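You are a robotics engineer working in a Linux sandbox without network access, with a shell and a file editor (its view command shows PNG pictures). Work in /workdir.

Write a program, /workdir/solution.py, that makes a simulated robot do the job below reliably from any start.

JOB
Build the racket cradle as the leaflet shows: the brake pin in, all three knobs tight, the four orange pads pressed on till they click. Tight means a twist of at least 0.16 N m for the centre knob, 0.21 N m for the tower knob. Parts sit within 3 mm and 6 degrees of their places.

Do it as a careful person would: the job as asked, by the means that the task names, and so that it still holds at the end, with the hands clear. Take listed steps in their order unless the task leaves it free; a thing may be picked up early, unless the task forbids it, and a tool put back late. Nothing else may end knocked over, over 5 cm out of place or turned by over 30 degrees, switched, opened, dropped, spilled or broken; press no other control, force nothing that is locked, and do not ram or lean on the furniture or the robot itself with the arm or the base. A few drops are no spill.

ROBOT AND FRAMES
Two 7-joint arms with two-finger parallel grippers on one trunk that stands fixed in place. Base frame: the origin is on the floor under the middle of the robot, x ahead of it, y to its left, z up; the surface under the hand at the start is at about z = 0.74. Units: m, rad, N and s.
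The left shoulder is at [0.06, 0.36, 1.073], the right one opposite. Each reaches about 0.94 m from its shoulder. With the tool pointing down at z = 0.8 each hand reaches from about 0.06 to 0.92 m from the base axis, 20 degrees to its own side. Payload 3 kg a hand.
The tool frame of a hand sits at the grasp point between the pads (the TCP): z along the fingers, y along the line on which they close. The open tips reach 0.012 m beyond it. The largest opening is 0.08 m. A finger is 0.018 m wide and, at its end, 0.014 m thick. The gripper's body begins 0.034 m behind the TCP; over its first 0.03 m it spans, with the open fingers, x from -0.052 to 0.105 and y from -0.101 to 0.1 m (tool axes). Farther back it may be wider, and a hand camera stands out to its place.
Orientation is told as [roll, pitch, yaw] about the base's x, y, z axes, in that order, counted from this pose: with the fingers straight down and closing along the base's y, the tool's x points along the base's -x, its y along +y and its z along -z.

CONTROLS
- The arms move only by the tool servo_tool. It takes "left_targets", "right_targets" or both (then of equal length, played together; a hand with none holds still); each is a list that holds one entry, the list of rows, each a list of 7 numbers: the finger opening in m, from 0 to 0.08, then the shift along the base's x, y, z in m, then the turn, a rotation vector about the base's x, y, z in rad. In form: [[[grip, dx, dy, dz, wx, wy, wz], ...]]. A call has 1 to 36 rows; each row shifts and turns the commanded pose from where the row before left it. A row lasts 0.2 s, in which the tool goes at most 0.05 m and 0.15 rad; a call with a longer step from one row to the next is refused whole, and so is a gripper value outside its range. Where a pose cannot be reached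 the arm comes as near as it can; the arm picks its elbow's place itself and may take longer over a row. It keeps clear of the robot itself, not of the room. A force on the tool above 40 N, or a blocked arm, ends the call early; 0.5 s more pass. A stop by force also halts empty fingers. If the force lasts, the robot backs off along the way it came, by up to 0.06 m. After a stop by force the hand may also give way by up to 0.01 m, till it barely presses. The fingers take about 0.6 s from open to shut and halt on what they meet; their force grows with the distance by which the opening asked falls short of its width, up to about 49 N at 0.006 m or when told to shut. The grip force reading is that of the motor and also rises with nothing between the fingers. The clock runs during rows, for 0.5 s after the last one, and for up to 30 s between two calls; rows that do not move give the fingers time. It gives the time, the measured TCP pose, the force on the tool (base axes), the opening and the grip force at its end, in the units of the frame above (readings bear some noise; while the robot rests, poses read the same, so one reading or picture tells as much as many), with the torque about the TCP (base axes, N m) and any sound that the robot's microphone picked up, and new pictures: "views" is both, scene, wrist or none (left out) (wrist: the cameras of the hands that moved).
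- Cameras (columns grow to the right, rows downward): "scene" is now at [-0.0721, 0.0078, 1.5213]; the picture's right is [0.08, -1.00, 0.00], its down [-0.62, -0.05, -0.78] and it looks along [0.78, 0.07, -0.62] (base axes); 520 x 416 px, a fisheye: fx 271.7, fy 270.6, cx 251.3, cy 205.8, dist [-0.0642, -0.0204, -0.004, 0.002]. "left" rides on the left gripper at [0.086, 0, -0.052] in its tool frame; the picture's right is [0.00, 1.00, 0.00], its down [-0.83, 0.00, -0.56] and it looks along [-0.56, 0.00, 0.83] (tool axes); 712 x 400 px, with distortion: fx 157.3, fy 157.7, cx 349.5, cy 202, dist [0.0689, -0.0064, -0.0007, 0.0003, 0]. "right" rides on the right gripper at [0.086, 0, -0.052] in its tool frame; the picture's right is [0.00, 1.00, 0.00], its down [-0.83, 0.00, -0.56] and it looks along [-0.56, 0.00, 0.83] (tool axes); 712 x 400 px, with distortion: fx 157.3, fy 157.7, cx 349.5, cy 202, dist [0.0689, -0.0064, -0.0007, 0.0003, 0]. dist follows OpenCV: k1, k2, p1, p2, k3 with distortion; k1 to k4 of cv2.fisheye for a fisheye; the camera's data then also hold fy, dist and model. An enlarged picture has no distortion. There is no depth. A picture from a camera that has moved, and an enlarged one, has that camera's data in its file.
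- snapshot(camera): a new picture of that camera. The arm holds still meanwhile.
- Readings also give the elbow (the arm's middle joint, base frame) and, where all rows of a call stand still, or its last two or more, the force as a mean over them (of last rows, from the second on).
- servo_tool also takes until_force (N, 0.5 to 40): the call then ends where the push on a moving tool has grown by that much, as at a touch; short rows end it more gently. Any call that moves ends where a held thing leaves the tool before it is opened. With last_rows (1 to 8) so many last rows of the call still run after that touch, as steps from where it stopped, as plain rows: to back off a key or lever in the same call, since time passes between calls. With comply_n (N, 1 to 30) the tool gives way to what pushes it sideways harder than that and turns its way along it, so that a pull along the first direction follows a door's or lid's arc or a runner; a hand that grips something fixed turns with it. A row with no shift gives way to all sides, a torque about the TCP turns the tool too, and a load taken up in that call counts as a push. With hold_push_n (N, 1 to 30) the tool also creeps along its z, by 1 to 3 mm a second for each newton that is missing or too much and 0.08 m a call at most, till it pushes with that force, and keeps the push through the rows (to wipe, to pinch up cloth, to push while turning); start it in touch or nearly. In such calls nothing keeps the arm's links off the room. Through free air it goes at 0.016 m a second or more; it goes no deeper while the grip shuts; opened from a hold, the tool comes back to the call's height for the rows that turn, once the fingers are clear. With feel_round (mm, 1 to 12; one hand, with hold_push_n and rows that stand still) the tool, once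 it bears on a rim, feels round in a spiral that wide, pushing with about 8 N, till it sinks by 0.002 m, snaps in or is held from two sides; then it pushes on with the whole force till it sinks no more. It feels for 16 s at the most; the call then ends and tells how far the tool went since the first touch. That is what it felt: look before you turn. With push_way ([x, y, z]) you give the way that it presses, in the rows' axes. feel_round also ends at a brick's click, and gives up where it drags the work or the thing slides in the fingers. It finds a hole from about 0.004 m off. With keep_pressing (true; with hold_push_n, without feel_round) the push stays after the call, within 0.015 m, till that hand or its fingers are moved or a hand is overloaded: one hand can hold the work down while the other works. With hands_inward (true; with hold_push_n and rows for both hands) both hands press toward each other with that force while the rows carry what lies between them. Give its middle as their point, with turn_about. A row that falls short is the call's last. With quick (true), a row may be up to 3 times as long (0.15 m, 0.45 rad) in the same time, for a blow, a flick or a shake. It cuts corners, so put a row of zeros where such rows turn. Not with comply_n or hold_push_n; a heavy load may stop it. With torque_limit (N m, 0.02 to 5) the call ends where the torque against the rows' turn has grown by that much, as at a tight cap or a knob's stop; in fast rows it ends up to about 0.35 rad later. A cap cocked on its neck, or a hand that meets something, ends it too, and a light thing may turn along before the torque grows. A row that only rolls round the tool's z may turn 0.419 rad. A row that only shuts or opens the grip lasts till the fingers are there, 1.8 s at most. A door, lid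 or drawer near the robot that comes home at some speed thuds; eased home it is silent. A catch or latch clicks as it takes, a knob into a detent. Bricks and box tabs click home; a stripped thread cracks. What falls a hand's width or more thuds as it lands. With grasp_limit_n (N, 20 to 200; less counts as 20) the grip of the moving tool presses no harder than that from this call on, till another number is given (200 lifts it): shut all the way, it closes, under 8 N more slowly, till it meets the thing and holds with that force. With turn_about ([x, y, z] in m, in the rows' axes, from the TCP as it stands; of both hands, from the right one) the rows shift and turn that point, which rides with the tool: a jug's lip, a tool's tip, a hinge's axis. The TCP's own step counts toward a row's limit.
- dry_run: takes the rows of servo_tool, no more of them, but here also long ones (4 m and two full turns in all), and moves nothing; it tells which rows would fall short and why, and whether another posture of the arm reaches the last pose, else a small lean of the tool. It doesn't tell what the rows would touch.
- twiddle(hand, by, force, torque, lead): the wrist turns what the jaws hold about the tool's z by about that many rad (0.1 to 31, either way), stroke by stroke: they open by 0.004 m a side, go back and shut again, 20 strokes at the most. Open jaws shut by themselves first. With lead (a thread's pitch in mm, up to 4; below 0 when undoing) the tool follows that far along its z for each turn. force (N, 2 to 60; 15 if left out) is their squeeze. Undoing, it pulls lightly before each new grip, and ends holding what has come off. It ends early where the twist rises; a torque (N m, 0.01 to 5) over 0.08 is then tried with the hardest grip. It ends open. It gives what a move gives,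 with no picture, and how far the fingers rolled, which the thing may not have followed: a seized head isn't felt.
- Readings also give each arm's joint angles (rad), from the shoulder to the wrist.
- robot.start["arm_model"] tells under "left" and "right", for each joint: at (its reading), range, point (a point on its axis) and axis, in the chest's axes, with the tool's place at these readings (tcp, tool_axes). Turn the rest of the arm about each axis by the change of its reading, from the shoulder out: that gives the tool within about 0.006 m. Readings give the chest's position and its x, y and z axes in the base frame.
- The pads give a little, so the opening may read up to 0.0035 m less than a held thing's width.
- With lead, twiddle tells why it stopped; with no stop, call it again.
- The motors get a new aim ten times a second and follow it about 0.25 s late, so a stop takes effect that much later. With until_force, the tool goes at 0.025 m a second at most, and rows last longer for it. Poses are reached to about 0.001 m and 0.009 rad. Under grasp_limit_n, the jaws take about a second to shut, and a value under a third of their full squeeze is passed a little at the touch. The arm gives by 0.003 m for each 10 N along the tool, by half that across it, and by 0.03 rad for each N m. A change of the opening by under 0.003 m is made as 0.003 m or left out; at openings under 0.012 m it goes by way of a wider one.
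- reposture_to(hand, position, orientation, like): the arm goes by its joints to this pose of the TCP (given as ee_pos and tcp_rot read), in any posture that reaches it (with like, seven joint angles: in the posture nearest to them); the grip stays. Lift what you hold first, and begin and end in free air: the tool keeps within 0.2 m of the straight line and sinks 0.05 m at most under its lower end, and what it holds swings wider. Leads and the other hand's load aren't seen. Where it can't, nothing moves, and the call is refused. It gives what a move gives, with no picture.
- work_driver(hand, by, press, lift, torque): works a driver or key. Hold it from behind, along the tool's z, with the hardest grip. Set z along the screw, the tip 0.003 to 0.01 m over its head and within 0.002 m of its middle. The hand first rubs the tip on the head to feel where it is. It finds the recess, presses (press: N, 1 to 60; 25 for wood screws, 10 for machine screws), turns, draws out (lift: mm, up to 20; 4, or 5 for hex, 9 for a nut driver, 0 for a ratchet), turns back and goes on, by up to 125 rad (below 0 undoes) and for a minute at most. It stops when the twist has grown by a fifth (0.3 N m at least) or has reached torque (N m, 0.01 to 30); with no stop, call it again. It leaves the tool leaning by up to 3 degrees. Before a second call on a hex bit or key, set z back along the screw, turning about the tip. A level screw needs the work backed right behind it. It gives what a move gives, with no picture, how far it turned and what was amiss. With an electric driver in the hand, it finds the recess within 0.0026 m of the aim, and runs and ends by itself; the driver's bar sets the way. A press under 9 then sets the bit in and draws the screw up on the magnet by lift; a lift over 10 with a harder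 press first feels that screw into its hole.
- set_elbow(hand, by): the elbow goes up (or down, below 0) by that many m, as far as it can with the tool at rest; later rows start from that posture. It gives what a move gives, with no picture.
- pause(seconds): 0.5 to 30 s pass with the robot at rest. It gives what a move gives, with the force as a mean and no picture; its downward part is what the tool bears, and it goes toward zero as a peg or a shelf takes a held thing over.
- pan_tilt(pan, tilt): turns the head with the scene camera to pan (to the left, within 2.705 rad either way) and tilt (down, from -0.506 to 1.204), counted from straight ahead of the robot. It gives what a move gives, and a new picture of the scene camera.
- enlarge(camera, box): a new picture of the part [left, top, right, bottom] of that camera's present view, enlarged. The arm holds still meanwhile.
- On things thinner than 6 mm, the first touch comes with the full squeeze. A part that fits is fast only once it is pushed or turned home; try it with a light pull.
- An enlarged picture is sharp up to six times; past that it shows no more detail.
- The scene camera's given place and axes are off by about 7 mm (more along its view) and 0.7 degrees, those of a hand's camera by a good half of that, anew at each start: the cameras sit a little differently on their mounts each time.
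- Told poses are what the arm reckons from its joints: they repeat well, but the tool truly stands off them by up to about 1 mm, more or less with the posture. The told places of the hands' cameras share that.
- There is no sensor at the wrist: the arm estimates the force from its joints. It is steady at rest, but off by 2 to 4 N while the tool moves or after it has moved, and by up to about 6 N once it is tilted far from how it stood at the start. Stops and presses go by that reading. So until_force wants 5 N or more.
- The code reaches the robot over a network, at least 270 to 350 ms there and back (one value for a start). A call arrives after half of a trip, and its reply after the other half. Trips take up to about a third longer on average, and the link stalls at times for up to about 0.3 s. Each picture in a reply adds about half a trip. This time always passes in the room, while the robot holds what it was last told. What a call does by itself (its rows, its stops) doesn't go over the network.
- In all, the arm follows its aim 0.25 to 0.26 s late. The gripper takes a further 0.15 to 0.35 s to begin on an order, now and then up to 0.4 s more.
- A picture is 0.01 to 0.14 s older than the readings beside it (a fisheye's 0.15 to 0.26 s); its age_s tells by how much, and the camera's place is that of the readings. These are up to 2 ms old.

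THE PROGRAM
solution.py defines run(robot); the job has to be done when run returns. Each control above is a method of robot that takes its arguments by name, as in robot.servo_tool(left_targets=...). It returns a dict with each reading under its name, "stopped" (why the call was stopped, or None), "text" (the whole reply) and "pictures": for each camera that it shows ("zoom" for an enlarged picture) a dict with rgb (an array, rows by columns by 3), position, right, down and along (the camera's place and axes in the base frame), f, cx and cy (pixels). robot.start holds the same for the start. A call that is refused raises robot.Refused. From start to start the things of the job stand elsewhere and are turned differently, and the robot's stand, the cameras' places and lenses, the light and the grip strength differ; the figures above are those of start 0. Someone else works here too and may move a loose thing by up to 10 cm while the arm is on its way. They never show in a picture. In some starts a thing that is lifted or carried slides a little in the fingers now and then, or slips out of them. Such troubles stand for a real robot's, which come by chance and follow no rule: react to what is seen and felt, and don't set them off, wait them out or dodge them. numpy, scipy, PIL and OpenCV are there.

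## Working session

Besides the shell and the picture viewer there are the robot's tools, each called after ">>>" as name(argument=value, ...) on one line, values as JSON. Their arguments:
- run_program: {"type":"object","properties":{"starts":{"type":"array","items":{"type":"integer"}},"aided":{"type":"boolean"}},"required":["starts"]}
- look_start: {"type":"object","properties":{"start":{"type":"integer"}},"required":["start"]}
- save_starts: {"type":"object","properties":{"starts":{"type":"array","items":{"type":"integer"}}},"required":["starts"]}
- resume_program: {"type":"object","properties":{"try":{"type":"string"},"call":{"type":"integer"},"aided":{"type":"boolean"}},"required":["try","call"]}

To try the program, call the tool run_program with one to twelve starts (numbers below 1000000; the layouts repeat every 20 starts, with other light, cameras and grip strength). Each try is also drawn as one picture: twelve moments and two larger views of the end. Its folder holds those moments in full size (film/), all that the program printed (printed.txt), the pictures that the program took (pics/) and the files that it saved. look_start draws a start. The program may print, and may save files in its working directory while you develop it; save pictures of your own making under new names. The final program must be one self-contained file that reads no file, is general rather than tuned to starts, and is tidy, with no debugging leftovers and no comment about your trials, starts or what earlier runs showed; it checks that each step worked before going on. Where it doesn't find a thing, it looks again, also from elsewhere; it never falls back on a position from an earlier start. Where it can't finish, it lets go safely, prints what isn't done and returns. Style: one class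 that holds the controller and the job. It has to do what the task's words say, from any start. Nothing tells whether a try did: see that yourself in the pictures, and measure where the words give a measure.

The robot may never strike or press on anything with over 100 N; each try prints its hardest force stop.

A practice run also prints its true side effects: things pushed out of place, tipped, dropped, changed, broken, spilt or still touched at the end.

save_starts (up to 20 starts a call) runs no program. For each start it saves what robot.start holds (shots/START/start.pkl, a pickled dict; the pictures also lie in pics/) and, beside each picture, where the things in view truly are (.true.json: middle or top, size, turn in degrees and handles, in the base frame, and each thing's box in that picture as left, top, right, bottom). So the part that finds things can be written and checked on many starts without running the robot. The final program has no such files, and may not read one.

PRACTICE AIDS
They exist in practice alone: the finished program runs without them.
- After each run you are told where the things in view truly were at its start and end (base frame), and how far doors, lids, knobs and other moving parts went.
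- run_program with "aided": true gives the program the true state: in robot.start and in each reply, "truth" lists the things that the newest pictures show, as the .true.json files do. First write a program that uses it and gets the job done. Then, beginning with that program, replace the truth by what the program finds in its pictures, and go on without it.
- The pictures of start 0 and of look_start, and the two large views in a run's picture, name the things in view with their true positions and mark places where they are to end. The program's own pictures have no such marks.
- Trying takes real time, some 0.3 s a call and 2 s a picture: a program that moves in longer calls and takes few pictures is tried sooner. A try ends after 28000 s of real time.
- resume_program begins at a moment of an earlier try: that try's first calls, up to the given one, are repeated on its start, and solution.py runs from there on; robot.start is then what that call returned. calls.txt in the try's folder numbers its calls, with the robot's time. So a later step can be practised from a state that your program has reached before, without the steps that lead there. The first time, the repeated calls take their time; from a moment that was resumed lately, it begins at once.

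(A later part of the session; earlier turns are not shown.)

```bash
cd /workdir && cat src/e_reach.py
```

```text
# ----------------------------------------------------------------------------- reach and clearance

CELL = 2.0
MAP_CORNER = np.array([-300.0, -900.0])
MAP_SIZE = (800, 950)
BLOCKED = 3000.0


def arm_chain(model, start):
    chest = frame(np.array(start['chest position']) * 1000, np.array(start['chest axes']).T)
    axes = unit(np.array(model['axis']) @ chest[:3, :3].T)
    skew = np.cross(np.eye(3), axes[:, None])
    tool = frame(np.array(model['tcp']) * 1000, Rotation.from_matrix(np.array(model['tool_axes']).T).as_matrix())
    return Record(zero=np.array(model['at']), limits=np.array(model['range']), axes=axes, skew=skew,
                  square=skew @ skew, points=apply(chest, np.array(model['point']) * 1000), tool=chest @ tool)


def forward(chain, joints):
    """The tool's pose, and a point on each joint's axis with its direction."""
    angles = (joints - chain.zero)[:, None, None]
    turns = np.eye(3) + np.sin(angles) * chain.skew + (1 - np.cos(angles)) * chain.square
    matrix, shift, points, axes = np.eye(3), np.zeros(3), np.zeros((7, 3)), np.zeros((7, 3))
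    for i in range(7):
        points[i], axes[i] = matrix @ chain.points[i] + shift, matrix @ chain.axes[i]
        matrix = matrix @ turns[i]
        shift = points[i] - matrix @ chain.points[i]
    return frame(shift, matrix) @ chain.tool, points, axes


def posture_of(chain, joints):
    tool, points, axes = forward(chain, joints)
    return Record(joints=joints, tool=tool, points=points, axes=axes)


def solve(chain, joints, pose, spare, free=np.ones(7)):
    """The posture that reaches a pose with the least motion of the free joints, or None if it is near a limit."""
    for _ in range(12):
        posture = posture_of(chain, joints)
        turn = pose[:3, :3] @ posture.tool[:3, :3].T
        miss = np.r_[(pose - posture.tool)[:3, 3] / 1000, (turn - turn.T)[[2, 0, 1], [1, 2, 0]] / 2]
        if np.abs(miss).max() < 1e-3:
            room = np.ptp(chain.limits, axis=1) / 2 - np.abs(joints - chain.limits.mean(1))
            return posture if min(room.min(), joints[3] - 0.55) > spare else None
        slopes = np.hstack([cross(posture.axes, posture.tool[:3, 3] - posture.points) / 1000, posture.axes]) * free[:, None]
        step = slopes @ np.linalg.solve(slopes.T @ slopes + 1e-4 * np.eye(6), miss)
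        joints = joints + step / max(1, np.abs(step).max() / 0.5)
    return None


def elbow_up(chain, pose, spare=0.12):
    """The posture that reaches a pose with the elbow straight above the line from shoulder to wrist, or None."""
    way = pose[:3, 3] - 207 * pose[:3, 2] - chain.points[1]
    bearing, middle = np.arctan2(way[1], way[0]), chain.limits[6].mean()
    roll = (np.arctan2(-pose[0, 1], pose[1, 1]) - bearing) * np.sign(chain.axes[6, 2])
    roll = (roll - middle + np.pi) % (2 * np.pi) - np.pi + middle
    guess = np.array([bearing * np.sign(chain.axes[0, 2]), 0.2, 0, 2, 0, 1, roll])
    return solve(chain, guess, pose, spare, np.arange(7) != 2)


def follow(chain, joints, poses):
    """The postures in which the arm goes through the poses by itself, or None if it can't."""
    postures = []
    for pose in poses:
        postures.append(solve(chain, postures[-1].joints if postures else joints, pose, 0.02))
        if not postures[-1]:
            return None
    return postures


def poses_between(start, end, step=48.0, turn=0.145):
    shift, spin = (end - start)[:3, 3], rotvec(end[:3, :3] @ start[:3, :3].T)
    count = max(1, int(np.ceil(max(norm(shift) / step, norm(spin) / turn))))
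    return [frame(start[:3, 3] + share * shift, rot(*share * spin) @ start[:3, :3])
            for share in np.arange(1, count + 1) / count]


def raised(pose, level):
    return shifted(pose, max(0, level - pose[2, 3]) * UP)


def tool_axes(yaw, tilt=0.0):
    """The tool turned about the vertical; a positive tilt lowers its camera and lifts its fingers."""
    return rot(0, 0, yaw) @ rot(0, -tilt, 0) @ FINGERS_DOWN


def slant(tools):
    return np.arccos(np.clip(-tools[..., 2, 2], -1, 1))


def stretch(chain, tools):
    """The distance from the shoulder to the wrist."""
    to_flange = tools[..., :3, 3] - 207 * tools[..., :3, 2] - chain.points[1]
    along = (to_flange * tools[..., :3, 2]).sum(-1)
    return np.hypot(along, np.sqrt(np.maximum(norm(to_flange) ** 2 - along ** 2, 0)) - 88)


def box_points(x, y, z, pitch=7.0):
    """Points all over the faces of a box."""
    low, high = np.transpose([x, y, z])
    ticks = [np.linspace(a, b, int(np.ceil((b - a) / pitch)) + 1) for a, b in zip(low, high)]
    points = np.stack(np.meshgrid(*ticks), -1).reshape(-1, 3)
    return points[((points == low) | (points == high)).any(1)]


PALM = np.vstack([box_points((-21, 21), (-102, 102), (-43, -36)), box_points((-31, 31), (-102, 102), (-100, -58), 11),
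                  box_points((-54, -34), (-19, 19), (-84, -45), 10), box_points((30, 90), (-10, 10), (-80, -60), 10),
                  box_points((76, 108), (-14, 14), (-76, -45), 9), box_points((-45, 45), (-45, 45), (-170, -105), 22)])
FINGER = np.vstack([box_points((-9, 9), (0, 14.2), (-7, 9), 5), box_points((-4, 4), (0, 14.2), (9, 12), 5),
                    box_points((-10, 10), (6, 20.5), (-17, -16), 5), box_points((-10.5, 10.5), (9, 26.5), (-26, -25), 6)])
HAND_CORNERS = np.vstack([box_points((-31, 31), (-102, 102), (-100, -36), 110), box_points((80, 108), (-14, 14), (-76, -45), 40)])
BALL = 62 * np.vstack([np.c_[circle(np.cos(dip), count=12), np.full(12, -np.sin(dip))] for dip in (0, 0.6, 1.2)])


def hand_points(*openings):
    return np.vstack([PALM] + [(FINGER + (0, opening / 2, 0)) * (1, side, 1) for opening in openings for side in (-1, 1)])


def link_points(posture):
    """Points on the underside and the flanks of the forearm, from the wrist to the elbow."""
    elbow, wrist, flange = posture.points[[3, 5, 6]]
    middles = [flange] + [wrist + share * (elbow - wrist) for share in (0, 0.25, 0.5, 0.75, 1)]
    return (np.array(middles)[:, None] + BALL).reshape(-1, 3)


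def height_map(things):
    """The height of the highest surface over each cell of the table."""
    ground = np.full(MAP_SIZE, TABLE, np.float32)
    for thing in things:
        for solid in thing.shape.solids:
            corners = apply(thing.pose, solid.corners)
            cells = np.clip((corners[:, :2] - MAP_CORNER) / CELL, 0, np.array(MAP_SIZE) - 2)
            low, high = cells.min(0).astype(int), cells.max(0).astype(int) + 2
            mask = cv2.fillConvexPoly(np.zeros(high - low, np.uint8),
                                      cv2.convexHull(((cells - low)[:, ::-1] * 8).astype(np.int32)), 1, cv2.LINE_8, 3)
            spots = (np.argwhere(mask) + low) * CELL + MAP_CORNER - thing.pose[:2, 3]
            normals = solid.normals @ thing.pose[:3, :3].T
            roof = normals[:, 2] > 0.2
            tops = thing.pose[2, 3] + ((solid.offsets[roof] - spots @ normals[roof, :2].T) / normals[roof, 2]).min(1)
            window = ground[low[0]:high[0], low[1]:high[1]]
            window[mask > 0] = np.maximum(window[mask > 0], np.minimum(tops, corners[:, 2].max()))
    return ground


def widened(ground, margin):
    size = 2 * round(margin / CELL) + 1
    return cv2.dilate(ground, np.ones((size, size), np.uint8))


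def overlap(ground, points):
    """How far the points would have to rise to be clear of everything under them."""
    cells = np.clip(np.rint((points[:, :2] - MAP_CORNER) / CELL).astype(int), 0, np.array(MAP_SIZE) - 1)
    return float((ground[cells[:, 0], cells[:, 1]] - points[:, 2]).max())


# ---------------------------------------------------------------------------------- grips and seats

X, Y, Z = np.eye(3)

# Where a part can be held, best first: the point, the line on which the fingers close (None: any diameter), the width.
HOLDS = {'ring': [((0, 0, 4.5), None, 46)],
         'bar': [((0, 0, 6), Y, 45), ((-25, 0, 6), Y, 45), ((25, 0, 6), Y, 45)],
         'pin': [((0, 0, z), None, 18) for z in (49, 53, 44)] + [((0, 0, 24), None, 8)],
         'centre knob': [((0, 0, 12), None, 38)],
         'tower knob': [((0, 0, 12), None, 32)],
         'block': [((0, 0, z), axis, width) for z in (47, 25, 3) for axis, width in ((Y, 32), (X, 46))]
         + [((0, 0, 25), Z, 50)],
         'arm': [((-10, 0, 5), X, 48), ((3, 0, 5), Y, 40)],
         'support': [((-10, 0, 6), Y, 26), ((0, 0, 6), Y, 26), ((-50, 0, 42), Y, 17), ((-20.5, 0, 6), X, 69),
                     ((-11, 0, 6), Z, 12)],
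         'pad': [((0, 0, 16), None, 24), ((0, 0, 20), None, 24)]}
ROD_HOLDS = [((side * 149.5, 0, 45), X, 29) for side in (-1, 1)]

# Heights above its seat: where a part meets its rod, below which it is surely on, where it stops short of the seat
# until it is screwed or pressed on; and how much sooner than that it may be let go, to slide down by itself.
FITS = {kind: Record(entry=entry, on=on, short=short, slack=slack) for kind, (entry, on, short, slack) in {
    'ring': (39, 14, 0, 3), 'bar': (30, 6, 0, 1), 'pin': (39, 19, 0, 15), 'centre knob': (18, 12, 6, 3),
    'block': (89, 25, 0, 14), 'arm': (39, 15, 0, 4), 'support': (29, 8.5, 0, 6), 'tower knob': (17, 12.5, 7, 3),
    'pad': (15.5, 11, 3, 3)}.items()}
# Where the fingertips press a part home, and how wide they stand open to straddle its rods.
PRESSES = {'ring': ((0, 0, 9), 25), 'bar': ((0, 0, 12), 25), 'pin': ((0, 0, 57), 0), 'block': ((0, 0, 50), 17),
           'arm': ((-11, 0, 10), 17), 'support': ((-11, 0, 12), 17), 'pad': ((0, 0, 27), 0)}
# These overhang the block, and may tip forward on their rods until the tower knob clamps them.
TIPPING = ('arm', 'support')
KNOBS = ('centre knob', 'tower knob')
SOFT = ('pad',)


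def is_round(kind):
    return HOLDS[kind][0][1] is None


def likenesses(kind):
    """The turns that leave a part looking the same."""
    count = 24 if is_round(kind) else 2 if kind in ('bar', 'block') else 1
    turns = [frame(axes=rot(0, 0, 2 * np.pi * i / count)) for i in range(count)]
    if kind in ('ring', 'block'):
        turns += [turned(turn, (HALF_TURN, 0, 0), SHAPES[kind].middle) for turn in turns]
    return np.array(turns)


def grips_of(part, holds, ground):
    """The tool poses in which the hand has room to take the part from above, each with a cost."""
    own = height_map([part])
    maps = [(extra, gap, np.maximum(widened(ground, margin), widened(own, 2)), widened(ground, margin))
            for extra, gap, margin in ((0, 7, 5), (0.6, 5, 2))]
    grips = []
    for rank, (point, axis, width) in enumerate(holds):
        if axis is not None:
            lines = [part.pose[:3, :3] @ axis]
        elif 0.25 < lean(part.pose) < HALF_TURN - 0.25:
            lines = [unit(cross(part.pose[:3, 2], UP))]
        else:
            lines = [part.pose[:3, :3] @ rot(0, 0, np.pi * i / 12) @ X for i in range(12)]
        hands = {gap: (hand_points(min(80, width + 2 * gap)), hand_points(width)[len(PALM):]) for _, gap, *_ in maps}
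        for line in [side * line for line in lines if abs(line[2]) < 0.3 for side in (-1, 1)]:
            down = unit(line * line[2] - UP)
            square = np.arctan2(cross(down, -part.pose[:3, 2]) @ line, -down @ part.pose[:3, 2])
            for tilt in (square if abs(square) < 0.8 else 0, *np.outer((-1, 1), (0.2, 0.4, 0.55, 0.7, 0.82)).ravel()):
                along = rot(*tilt * line) @ down
                tool = frame(apply(part.pose, point), np.column_stack([cross(line, along), line, along]))
                for extra, gap, with_part, without in maps:
                    opened, shut = hands[gap]
                    rise = max(0, 1.2 + max(overlap(with_part, apply(tool, opened)), overlap(without, apply(tool, shut))))
                    if rise < 9.6:
                        grips.append(Record(tool=shifted(tool, rise * UP), width=width, point=np.array(point, float),
                                            opening=min(80, width + 2 * gap),
                                            cost=0.25 * rank + extra + 0.04 * rise + 1.5 * abs(tilt)))
                        break
    return grips
```

```bash
cd /workdir && sed -n 1,430p src/f_job.py
```

```text
# ---------------------------------------------------------------------------------- the controller

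HOMES = {'left': frame((330, 445, 1120), tool_axes(-QUARTER_TURN)), 'right': frame((300, -580, 1120), FINGERS_DOWN)}
SURE = 0.4
LONGEST_STRETCH = 714.0
TIGHT = 0.4
STROKE = 2.0
PITCH = 1.0


class CradleBuilder:
    """Holds what is known of the table, moves the arms and builds the cradle.

    A step that goes wrong raises RuntimeError; it is then tried afresh from a new look.
    """

    def __init__(self, robot):
        self.robot = robot
        self.readings = dict(robot.start)
        self.things = []
        self.bounds = np.array([(150, -900), (FAR, 900)])
        self.left, self.right = self.hands = [self.new_hand(name) for name in HOMES]
        self.busy = None
        self.base = None
        self.lost_at = None
        self.clicks = 0

    def new_hand(self, name):
        start = self.robot.start
        hand = Record(name=name, chain=arm_chain(start['arm_model'][name], start), opening=80.0, held=None, grasp=None,
                      held_width=0.0, bias=np.zeros(3), source=None, room=80.0, mount=np.eye(4), tint=TABLE_TINT, home=HOMES[name])
        picture = start['pictures'][name]
        hand.camera = inverse(self.tool(hand)) @ view_of(picture, np.eye(4)).told
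        hand.lens = Record(f=picture['f'], axis=np.array([picture['cx'], picture['cy']]), bend=picture['dist'][:2],
                           size=np.array(picture['rgb'].shape[1::-1]))
        return hand

    # Readings and plain moves

    def call(self, control, **arguments):
        reply = getattr(self.robot, control)(**arguments)
        self.readings.update(reply)
        self.clicks += any(sound in str(reply.get('heard')) for sound in ('snap', 'click'))
        return reply

    def tool(self, hand):
        axes = Rotation.from_euler('xyz', self.readings[f'{hand.name}_tcp_rot']).as_matrix() @ FINGERS_DOWN
        return frame(np.array(self.readings[f'{hand.name}_ee_pos']) * 1000, axes)

    def joints(self, hand):
        return np.array(self.readings[f'{hand.name}_joint angles'])

    def width(self, hand):
        return self.readings[f'{hand.name}_gripper_width'] * 1000

    def play(self, hand, poses, **options):
        """Moves the tool through the poses, one to a row, and returns the last reply."""
        poses = [self.tool(hand), *poses]
        rows = [np.r_[hand.opening / 1000, (b - a)[:3, 3] / 1000, rotvec(b[:3, :3] @ a[:3, :3].T)].tolist()
                for a, b in zip(poses, poses[1:])]
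        for first in range(0, len(rows), 36):
            reply = self.call('servo_tool', **{f'{hand.name}_targets': [rows[first:first + 36]]}, **options)
            self.check_hold(hand, reply)
            if reply['stopped']:
                break
        return reply

    def move(self, hand, goal, step=20.0):
        """Moves straight through free air, unless the hand is as good as there."""
        miss = goal - self.tool(hand)
        if norm(miss[:3, 3]) > 2.5 or np.abs(miss[:3, :3]).max() > 0.02:
            self.arrive(hand, goal, self.play(hand, poses_between(self.tool(hand), goal, step)))

    def swing_to(self, hand, goal, joints):
        """Goes to the goal by the joints, and ends with the elbow up."""
        angles = Rotation.from_matrix(goal[:3, :3] @ FINGERS_DOWN).as_euler('xyz')
        try:
            reply = self.call('reposture_to', hand=hand.name, position=(goal[:3, 3] / 1000).tolist(),
                              orientation=angles.tolist(), like=joints.tolist())
        except self.robot.Refused as refusal:
            raise RuntimeError(f'the {hand.name} arm cannot change its posture: {refusal}') from None
        self.check_hold(hand, reply)
        self.arrive(hand, goal, reply)

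    def arrive(self, hand, goal, reply):
        if reply['stopped'] or norm((goal - self.tool(hand))[:3, 3]) > 15:
            raise RuntimeError(f'the {hand.name} arm stopped: {reply["stopped"] or "it fell short"}')

    def feel_down(self, hand, goal, force=7.0, step=4.0):
        """Moves toward the goal until something is met, and tells how far above it the tool stopped."""
        self.play(hand, poses_between(self.tool(hand), goal, step=step), until_force=force)
        return self.tool(hand)[2, 3] - goal[2, 3]

    def lift(self, hand, by):
        self.move(hand, shifted(self.tool(hand), by * UP), step=12)

    def draw_up(self, hand, by):
        """Lifts the held part gently; tells whether it came free."""
        poses = poses_between(self.tool(hand), shifted(self.tool(hand), by * UP), step=3)
        return not self.play(hand, poses, until_force=14)['stopped']

    def jaws(self, hand, opening, **options):
        hand.opening = float(opening)
        self.play(hand, [self.tool(hand)], **options)

    def check_hold(self, hand, reply):
        """If the part has left the fingers, notes where it has to be looked for."""
        if hand.held and (self.width(hand) < hand.held_width - 6 or 'left the tool' in (reply['stopped'] or '')):
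            part, hand.held = hand.held, None
            self.lost_at = self.tool(hand)[:3, 3]
            self.jaws(hand, hand.room)
            raise RuntimeError(f'the {part.kind} slipped out of the fingers')

    # Ways through the room

    def ground(self, margin, heights=None):
        """The heights that a hand has to stay above."""
        return widened(height_map(self.things) if heights is None else heights, margin)

    def has_room(self, hand, posture, ground):
        """Tells whether the arm keeps off the table's things, the left wall, both shoulders and the other hand's home."""
        links = link_points(posture)
        x, y, z = np.vstack([links, apply(posture.tool, HAND_CORNERS)]).T
        wall = y > np.where(x < 200, 485, self.bounds[1, 1] - 20)
        shoulders = (np.hypot(x - 60, np.abs(y) - 360) < 105) & (z < 1150)
        other = (z > 1085) & (x < 450) & (y < -450 if hand is self.left else y > 365)
        return not (wall | shoulders | other).any() and overlap(ground, links) < 10

    def reaches(self, hand, tool, ground):
        posture = elbow_up(hand.chain, tool)
        return bool(posture) and self.has_room(hand, posture, ground)

    def outline_points(self, hand):
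        if hand.held:
            return np.vstack([hand_points(self.width(hand)), apply(hand.grasp, hand.held.shape.skin)])
        return hand_points(self.width(hand), hand.opening)

    def legs(self, hand, stops, ground):
        """The postures from stop to stop, or None.

        The first and the last leg are straight; those between go by the joints where the elbow would drift outward.
        """
        legs, joints = [], self.joints(hand)
        for index, (start, stop) in enumerate(zip([self.tool(hand), *stops], stops)):
            postures = follow(hand.chain, joints, poses_between(start, stop, 50, 0.25))
            clear = postures and (index == 0 or all(self.has_room(hand, posture, ground) for posture in postures))
            by_joints = 0 < index < len(stops) - 1 and not (clear and abs(postures[-1].joints[2]) < 0.35)
            if by_joints:
                end = elbow_up(hand.chain, stop, 0.08)
                count = end and int(np.abs(end.joints - joints).max() / 0.04) + 2
                postures = end and [posture_of(hand.chain, between) for between in np.linspace(joints, end.joints, count)]
                clear = end and all(self.has_room(hand, posture, ground) for posture in postures[count // 4::3])
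            if not clear:
                return None
            joints = postures[-1].joints
            legs.append(Record(stop=stop, postures=postures, by_joints=by_joints))
        return legs

    def route(self, hand, goal):
        """The lowest way to the goal: up, then across and round in some order, then down."""
        a, b, points, ground = self.tool(hand), goal, self.outline_points(hand), self.ground(10)
        middle = (a[:3, 3] + b[:3, 3]) / 4 + np.r_[hand.chain.points[1, :2] + (450, 0), min(a[2, 3], b[2, 3])] / 2
        ways = [[a, b], [a, frame(b[:3, 3], a[:3, :3]), b], [a, frame(a[:3, 3], b[:3, :3]), b],
                [a, frame(middle, a[:3, :3]), frame(middle, b[:3, :3]), b], [a, frame(middle, FINGERS_DOWN), b]]
        levels = [8 + max(pose[2, 3] + overlap(ground, apply(pose, points)) for p, q in zip([a, *way], way)
                          for pose in poses_between(p, q, 12, 0.1)) for way in ways]
        for extra, index in itertools.product((0, 70), np.argsort(levels + 25 * np.arange(len(ways)))):
            level = levels[index] + extra
            for _ in range(4):
                legs = self.legs(hand, [raised(stop, level) for stop in ways[index]] + [goal], ground)
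                if not legs:
                    break
                lack = max([overlap(ground, apply(posture.tool, points)) + 8
                            for leg in legs if leg.by_joints for posture in leg.postures], default=0)
                if lack < 1:
                    return legs
                level = max(level, min(a[2, 3], b[2, 3])) + lack + 4
        raise RuntimeError(f'the {hand.name} arm finds no way')

    def travel(self, hand, goal):
        """Takes the hand, and what it holds, over everything on the table to the goal."""
        if self.busy not in (None, hand):
            self.park(self.busy)
        self.busy = hand
        for leg in self.route(hand, goal):
            if leg.by_joints:
                self.swing_to(hand, leg.stop, leg.postures[-1].joints)
            else:
                self.move(hand, leg.stop, 25 if leg.stop is goal or hand.held else 48)
        if not hand.held and abs(self.width(hand) - hand.opening) > 2.5:
            self.jaws(hand, hand.opening)

    def park(self, hand):
        self.busy = hand
        self.travel(hand, hand.home)
        self.busy = None

    # Looking

    def picture(self, hand, point=None, radius=None):
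        """An enlarged picture of the ball around a point, or of all that the hand's camera sees."""
        lens, tool = hand.lens, self.tool(hand)
        middle, half = lens.size / 2, lens.size / 2
        if point is not None:
            local = apply(inverse(tool @ hand.camera @ hand.mount), point + radius * np.r_[np.eye(3)[:2], -np.eye(3)[:2],
                                                                                           [0.5 * UP, -0.5 * UP]])
            flat = np.clip(local[:, :2] / np.maximum(local[:, 2:], 5), -2, 2)
            square = np.minimum(norm(flat) ** 2, 5)[:, None]
            pixels = flat * (1 + lens.bend[0] * square + lens.bend[1] * square ** 2) * lens.f + lens.axis
            pixels = np.clip(pixels, 0, lens.size)
            half = half * np.clip((np.ptp(pixels, axis=0) / lens.size).max(), 1 / 6, 1)
            middle = np.clip((pixels.min(0) + pixels.max(0)) / 2, half, lens.size - half)
        corners = [round(float(edge)) for edge in (*(middle - half), *(middle + half))]
        view = view_of(self.call('enlarge', camera=hand.name, box=corners)['pictures']['zoom'], hand.mount)
        view.masks = colour_masks(view, hand.tint)
        view.screens = [Record(kind='hand', shape=hand_shape(self.width(hand)), pose=tool)]
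        if hand.held:
            hand.held.pose = tool @ hand.grasp
            view.screens.append(hand.held)
        return view

    def look(self, hand, point, offset, radius):
        """Takes a picture of the ball around a point, with the camera as near to the offset from it as the arm allows."""
        ground, points, now = self.ground(10), self.outline_points(hand), self.tool(hand)
        inward = unit((hand.chain.points[1] + (400, 0, 0) - point) * (1, 1, 0))
        yaws = np.r_[np.arctan2(-now[1, 0], -now[0, 0]), np.arange(-12, 12) * np.pi / 12]
        options = []
        for yaw, tilt, back in itertools.product(yaws, (0, 0.3, -0.3), (0, 50, 110, 180, 260)):
            axes, eye = tool_axes(yaw, tilt), point + offset + back * inward
            tool = frame(eye - axes @ hand.camera[:3, 3], axes)
            across, down, along = (point - eye) @ axes @ hand.camera[:3, :3]
            high = np.arctan2(down, along) - np.arctan2(radius, norm(point - eye)) * 0.75
            if abs(across) < along and down < 0.15 * along and stretch(hand.chain, tool) < LONGEST_STRETCH:
                turn = np.arccos(np.clip((np.trace(now[:3, :3].T @ axes) - 1) / 2, -1, 1))
                cost = 0.3 * turn + 2 * abs(tilt) + back / 50 + 8 * max(0, -0.9 - high) + self.effort(hand, tool)
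                options.append((cost, tool))
        best = (np.inf, None)
        for cost, tool in sorted(options, key=lambda option: option[0])[:150]:
            rise = max(0, 12 + overlap(ground, apply(tool, points))) if cost < best[0] else BLOCKED
            if rise < 250 and cost + rise / 60 < best[0] and self.reaches(hand, shifted(tool, rise * UP), ground):
                best = (cost + rise / 60, shifted(tool, rise * UP))
        if best[1] is None:
            raise RuntimeError(f'the {hand.name} hand finds no place to look from')
        self.travel(hand, best[1])
        return self.picture(hand, point, radius)

    def hand_near(self, point):
        return min(self.hands, key=lambda hand: norm((point - hand.chain.points[1])[:2]) - 120 * (hand is self.busy))

    def of(self, kind):
        return [thing for thing in self.things if thing.kind == kind]

    def loose(self, kind=None):
        return [thing for thing in self.things if thing.kind in PARTS and not thing.carrier and kind in (None, thing.kind)]

    def without(self, *gone):
        return [thing for thing in self.things if not any(thing is other for other in gone)]

    def notice(self, view, wanted=PARTS):
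        """Follows the loose parts that the view shows, and looks for those that are not where they were."""
        for thing in self.loose():
            others = self.without(thing)
            if shown_share(view, thing, others) > 0.75:
                trials = [copied(thing), copied(thing)]
                slide(view, trials[1], 10, others)
                for trial in trials:
                    refine([view], trial, [4, 4, 0.4, 0.003, 0.003, 0.1], reaches_for(view, trial, 2.5), others)
                best = max(trials, key=lambda trial: rate([view], trial, others))
                thing.score, thing.pose = best.score, best.pose if best.score > SURE else thing.pose
        for least, kind in itertools.product((0.62, SURE), PARTS):
            doubtful = [thing for thing in self.loose(kind) if thing.score < SURE]
            if len(self.of(kind)) - len(doubtful) < SHAPES[kind].count and (kind in wanted or least > SURE):
                known = self.without(*(thing for thing in self.loose() if thing.score < SURE))
                self.things += detect(view, kind, known, self.bounds + [[-20], [20]], least)
                ranked = sorted(self.loose(kind), key=lambda thing: thing.score)
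                self.things = self.without(*ranked[:max(0, len(self.of(kind)) - SHAPES[kind].count)])

    def overlook(self, point, offset=(-70, 0, 390), wanted=PARTS):
        view = self.look(self.hand_near(point), np.r_[point[:2], TABLE + 10], np.array(offset), 215)
        self.notice(view, wanted)
        return view

    def search(self, kind):
        """Looks for the missing parts of a kind, where one was lost and on the trays; for the last one, everywhere."""
        middle = centre(self.base)
        places = [self.lost_at] + [centre(tray) for tray in self.things if tray.kind in TRAYS]
        places += [middle + (x, y, 0) for y in (0, -280, 280, -560, 520) for x in (-60, 220)]
        looks = itertools.product([(-70, 0, 340), (0, 110, 260), (0, -110, 260)], places)
        for index, (offset, place) in enumerate([*looks, (None, None)]):
            doubtful = sum(thing.score < SURE for thing in self.loose(kind))
            if len(self.of(kind)) - doubtful == SHAPES[kind].count or index > 2 and len(self.loose(kind)) > doubtful:
                return
            if offset and (place[:2] > self.bounds[0] - 50).all() and (place[:2] < self.bounds[1]).all():
                self.overlook(place, offset, [kind])
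        raise LookupError(f'no {kind} is to be seen on the table')

    def inspect(self, hand, part):
        """Measures a loose part in two close views and returns it, or the one of its kind that now lies there."""
        kind, radius, point = part.kind, part.shape.radius, centre(part)
        height = max(150, 1.3 * radius + 40) * UP
        lying = 0.8 < lean(part.pose) < 2.4
        side = 75 * unit(part.pose[:3, 2] * (1, 1, 0)) if lying else 45 * unit(self.tool(hand)[:3, 1] * (1, 1, 0))
        views = [self.look(hand, point, height + side, radius + 60)]
        self.notice(views[0], [kind])
        others = self.without(*(thing for thing in self.loose(kind) if norm(centre(thing) - point) < 20))
        rivals = [part] + detect(views[0], kind, others, point[:2] + [[-radius - 15], [radius + 15]], 0.25)
        slide(views[0], part, 10, others)
        views.append(self.look(hand, point, height - side, radius + 60))
        best = max(rivals, key=lambda rival: settle(views, rival, others))
        if best.score < 0.3:
            self.things, self.lost_at = others, point
            self.notice(views[1], [kind])
            raise RuntimeError(f'the {kind} is not where it was')
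        if kind == 'pad':
            find_hole_end(views, best)
            settle(views, best, others, 1.5)
        best.score = max(best.score, SURE + 0.05)
        self.things = others + [best]
        return best

    def survey(self):
        """Finds the table, what stands on it and the parts, and calibrates both cameras."""
        views = []
        for hand, place in ((self.right, (400, -300, 1110)), (self.left, (400, 200, 1110))):
            self.travel(hand, frame(place, FINGERS_DOWN))
            views.append(self.picture(hand))
        self.base = self.find_fixture('base', views, self.bounds)
        self.lost_at = middle = centre(self.base)
        self.bounds = table_bounds(views, self.base)
        for hand, view in zip((self.right, self.left), views):
            hand.tint = table_tint(view, self.bounds + [[20], [-20]])
            view.masks = colour_masks(view, hand.tint)
        trays = [self.find_fixture(kind, views, np.where(keep, self.bounds, middle[1]))
                 for kind, keep in zip(TRAYS, ([[1, 0], [1, 1]], [[1, 1], [1, 0]]))]
        view = self.look(self.left, middle + (150, 0, -30), np.array([-150, 0, 400]), 330)
        self.things += detect(view, 'bar', self.things, self.bounds, 0.5)[:1]
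        self.things += find_leaflet(view, self.things, self.bounds)[:1]
        for hand, tray in zip(self.hands, trays):
            self.calibrate(hand, tray)
        for thing in self.of('bar') + self.of('leaflet'):
            seen = project(view, thing.pose[:3, 3])
            corrected = copied(view, pose=view.told @ self.left.mount)
            thing.pose = frame(on_level(corrected, seen, TABLE), thing.pose[:3, :3])

    def find_fixture(self, kind, views, bounds):
        """Takes the best match in the views; while there is none, looks from further places."""
        views = list(views)
        for place in [(560, 100, 1110), (560, -250, 1110), (560, 380, 1110), None]:
            found = [thing for view in views for thing in detect(view, kind, self.without(*self.of(kind)), bounds, 0.35)]
            if found:
                self.things.append(max(found, key=lambda thing: thing.score))
                return self.things[-1]
            if place:
                hand = self.hand_near(np.array(place))
                self.travel(hand, frame(place, FINGERS_DOWN))
                views = [self.picture(hand)]
        raise LookupError(f'the {kind} is not to be seen')

    def calibrate(self, hand, tray):
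        """Finds how the camera sits on the hand from the parts on a tray, seen with the hand turned several ways."""
        wanted = [kind for kind in PARTS if (kind in ('arm', 'support')) == (hand is self.left) and kind != 'bar']
        first = self.look(hand, centre(tray), np.array([-70, 0, 390]), 215)
        hand.tint = table_tint(first, self.bounds + [[20], [-20]])
        first.masks = colour_masks(first, hand.tint)
        settle([first], tray, self.things, 10)
        self.notice(first, wanted)
        marks = [thing for thing in self.loose() if thing.kind in wanted and thing.score > 0.5 and lean(thing.pose) < 0.1]
        for mark in marks:
            mark.pose = resting(mark.shape, rot(0, 0, heading(mark.pose)), centre(mark), self.things)
        middle, ground, views = np.r_[min(centre(tray)[0], 720), centre(tray)[1], TABLE], self.ground(10), [first]
        for x, y, yaw in ((-60, 0, -1.7), (-25, -45, 0), (85, 45, 0), (0, 0, 1.7), (-70, 0, 1.9)):
            pose = frame(middle + (x, y, 160), tool_axes(yaw))
            if self.reaches(hand, pose, ground):
                self.travel(hand, pose)
                views.append(self.picture(hand, middle, 135))
        sightings = [sighting(view, mark, self.things) for view in views for mark in marks]
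        hand.mount = fit_mount([seen for seen in sightings if seen], marks, hand.mount)
        first.pose = first.told @ hand.mount
        settle([first], tray, self.things, 8)
        self.notice(first, wanted)

    # Planning

    def plan(self, part, seats, slack, holds=None, others=None, grips=None):
        """The cheapest way for one hand to take the part to one of the seats, or None.

        The hand may let go up to slack mm above the seat where it has no room further down.
        """
        heights = height_map(self.without(part) if others is None else others)
        grips = grips or grips_of(part, holds or HOLDS[part.kind], heights)
        if not grips:
            return None
        takes = np.array([grip.tool for grip in grips])
        puts = seats[None] @ (inverse(part.pose) @ takes)[:, None]
        awkward = np.array([[grip.cost] for grip in grips]) + 0.6 * slant(puts) ** 2 + 2 * np.maximum(-puts[..., 2, 0] - 0.3, 0)
        costs = np.array([awkward + self.effort(hand, puts) + self.effort(hand, takes)[:, None] + 0.2 * (hand is not self.busy)
                          for hand in self.hands])
        grounds = [self.ground(margin, heights) for margin in (5, 2)]
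        known = {}

        def room(side, tool, grip, least):
            """How far the hand must stay above the pose, and what that costs; None if it can't get there."""
            key = side, grip.opening, grip.width, least, (np.round(tool, 2) + 0).tobytes()
            if key not in known:
                points = apply(tool, hand_points(grip.opening, grip.width))
                rises = [max(0, 1.2 + overlap(ground, points)) for ground in grounds]
                cost, rise = min((0.6 * index + 0.08 * rise + BLOCKED * (rise > least), rise) for index, rise in enumerate(rises))
                fits = cost < BLOCKED and self.reaches(self.hands[side], shifted(tool, rise * UP), grounds[0])
                known[key] = (cost, rise) if fits else None
            return known[key]

        best = None
        for index in np.argsort(costs, axis=None)[:4000]:
            side, which, seat = np.unravel_index(index, costs.shape)
            cost, grip = costs[side, which, seat], grips[which]
            if cost > (best.cost - 0.05 if best else BLOCKED) or len(known) > 500:
                break
            end = room(side, puts[which, seat], grip, slack)
            if end and (not best or cost + end[0] < best.cost) and room(side, grip.tool, grip, 2):
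                best = Record(cost=cost + end[0], hand=self.hands[side], grip=grip, seat=seats[seat], early=end[1])
        return best

    @staticmethod
    def effort(hand, tools):
        """A cost for poses far out or with the camera turned away from the shoulder; huge where out of reach."""
        reach = stretch(hand.chain, tools)
        facing = (unit((hand.chain.points[1] - tools[..., :3, 3])[..., :2]) * unit(tools[..., :2, 0])).sum(-1)
        barred = (reach > LONGEST_STRETCH) | (slant(tools) > 1.65)
        return np.maximum(reach - 660, 0) / 60 + 0.15 * np.arccos(np.clip(facing, -1, 1)) + 2 * BLOCKED * barred
```

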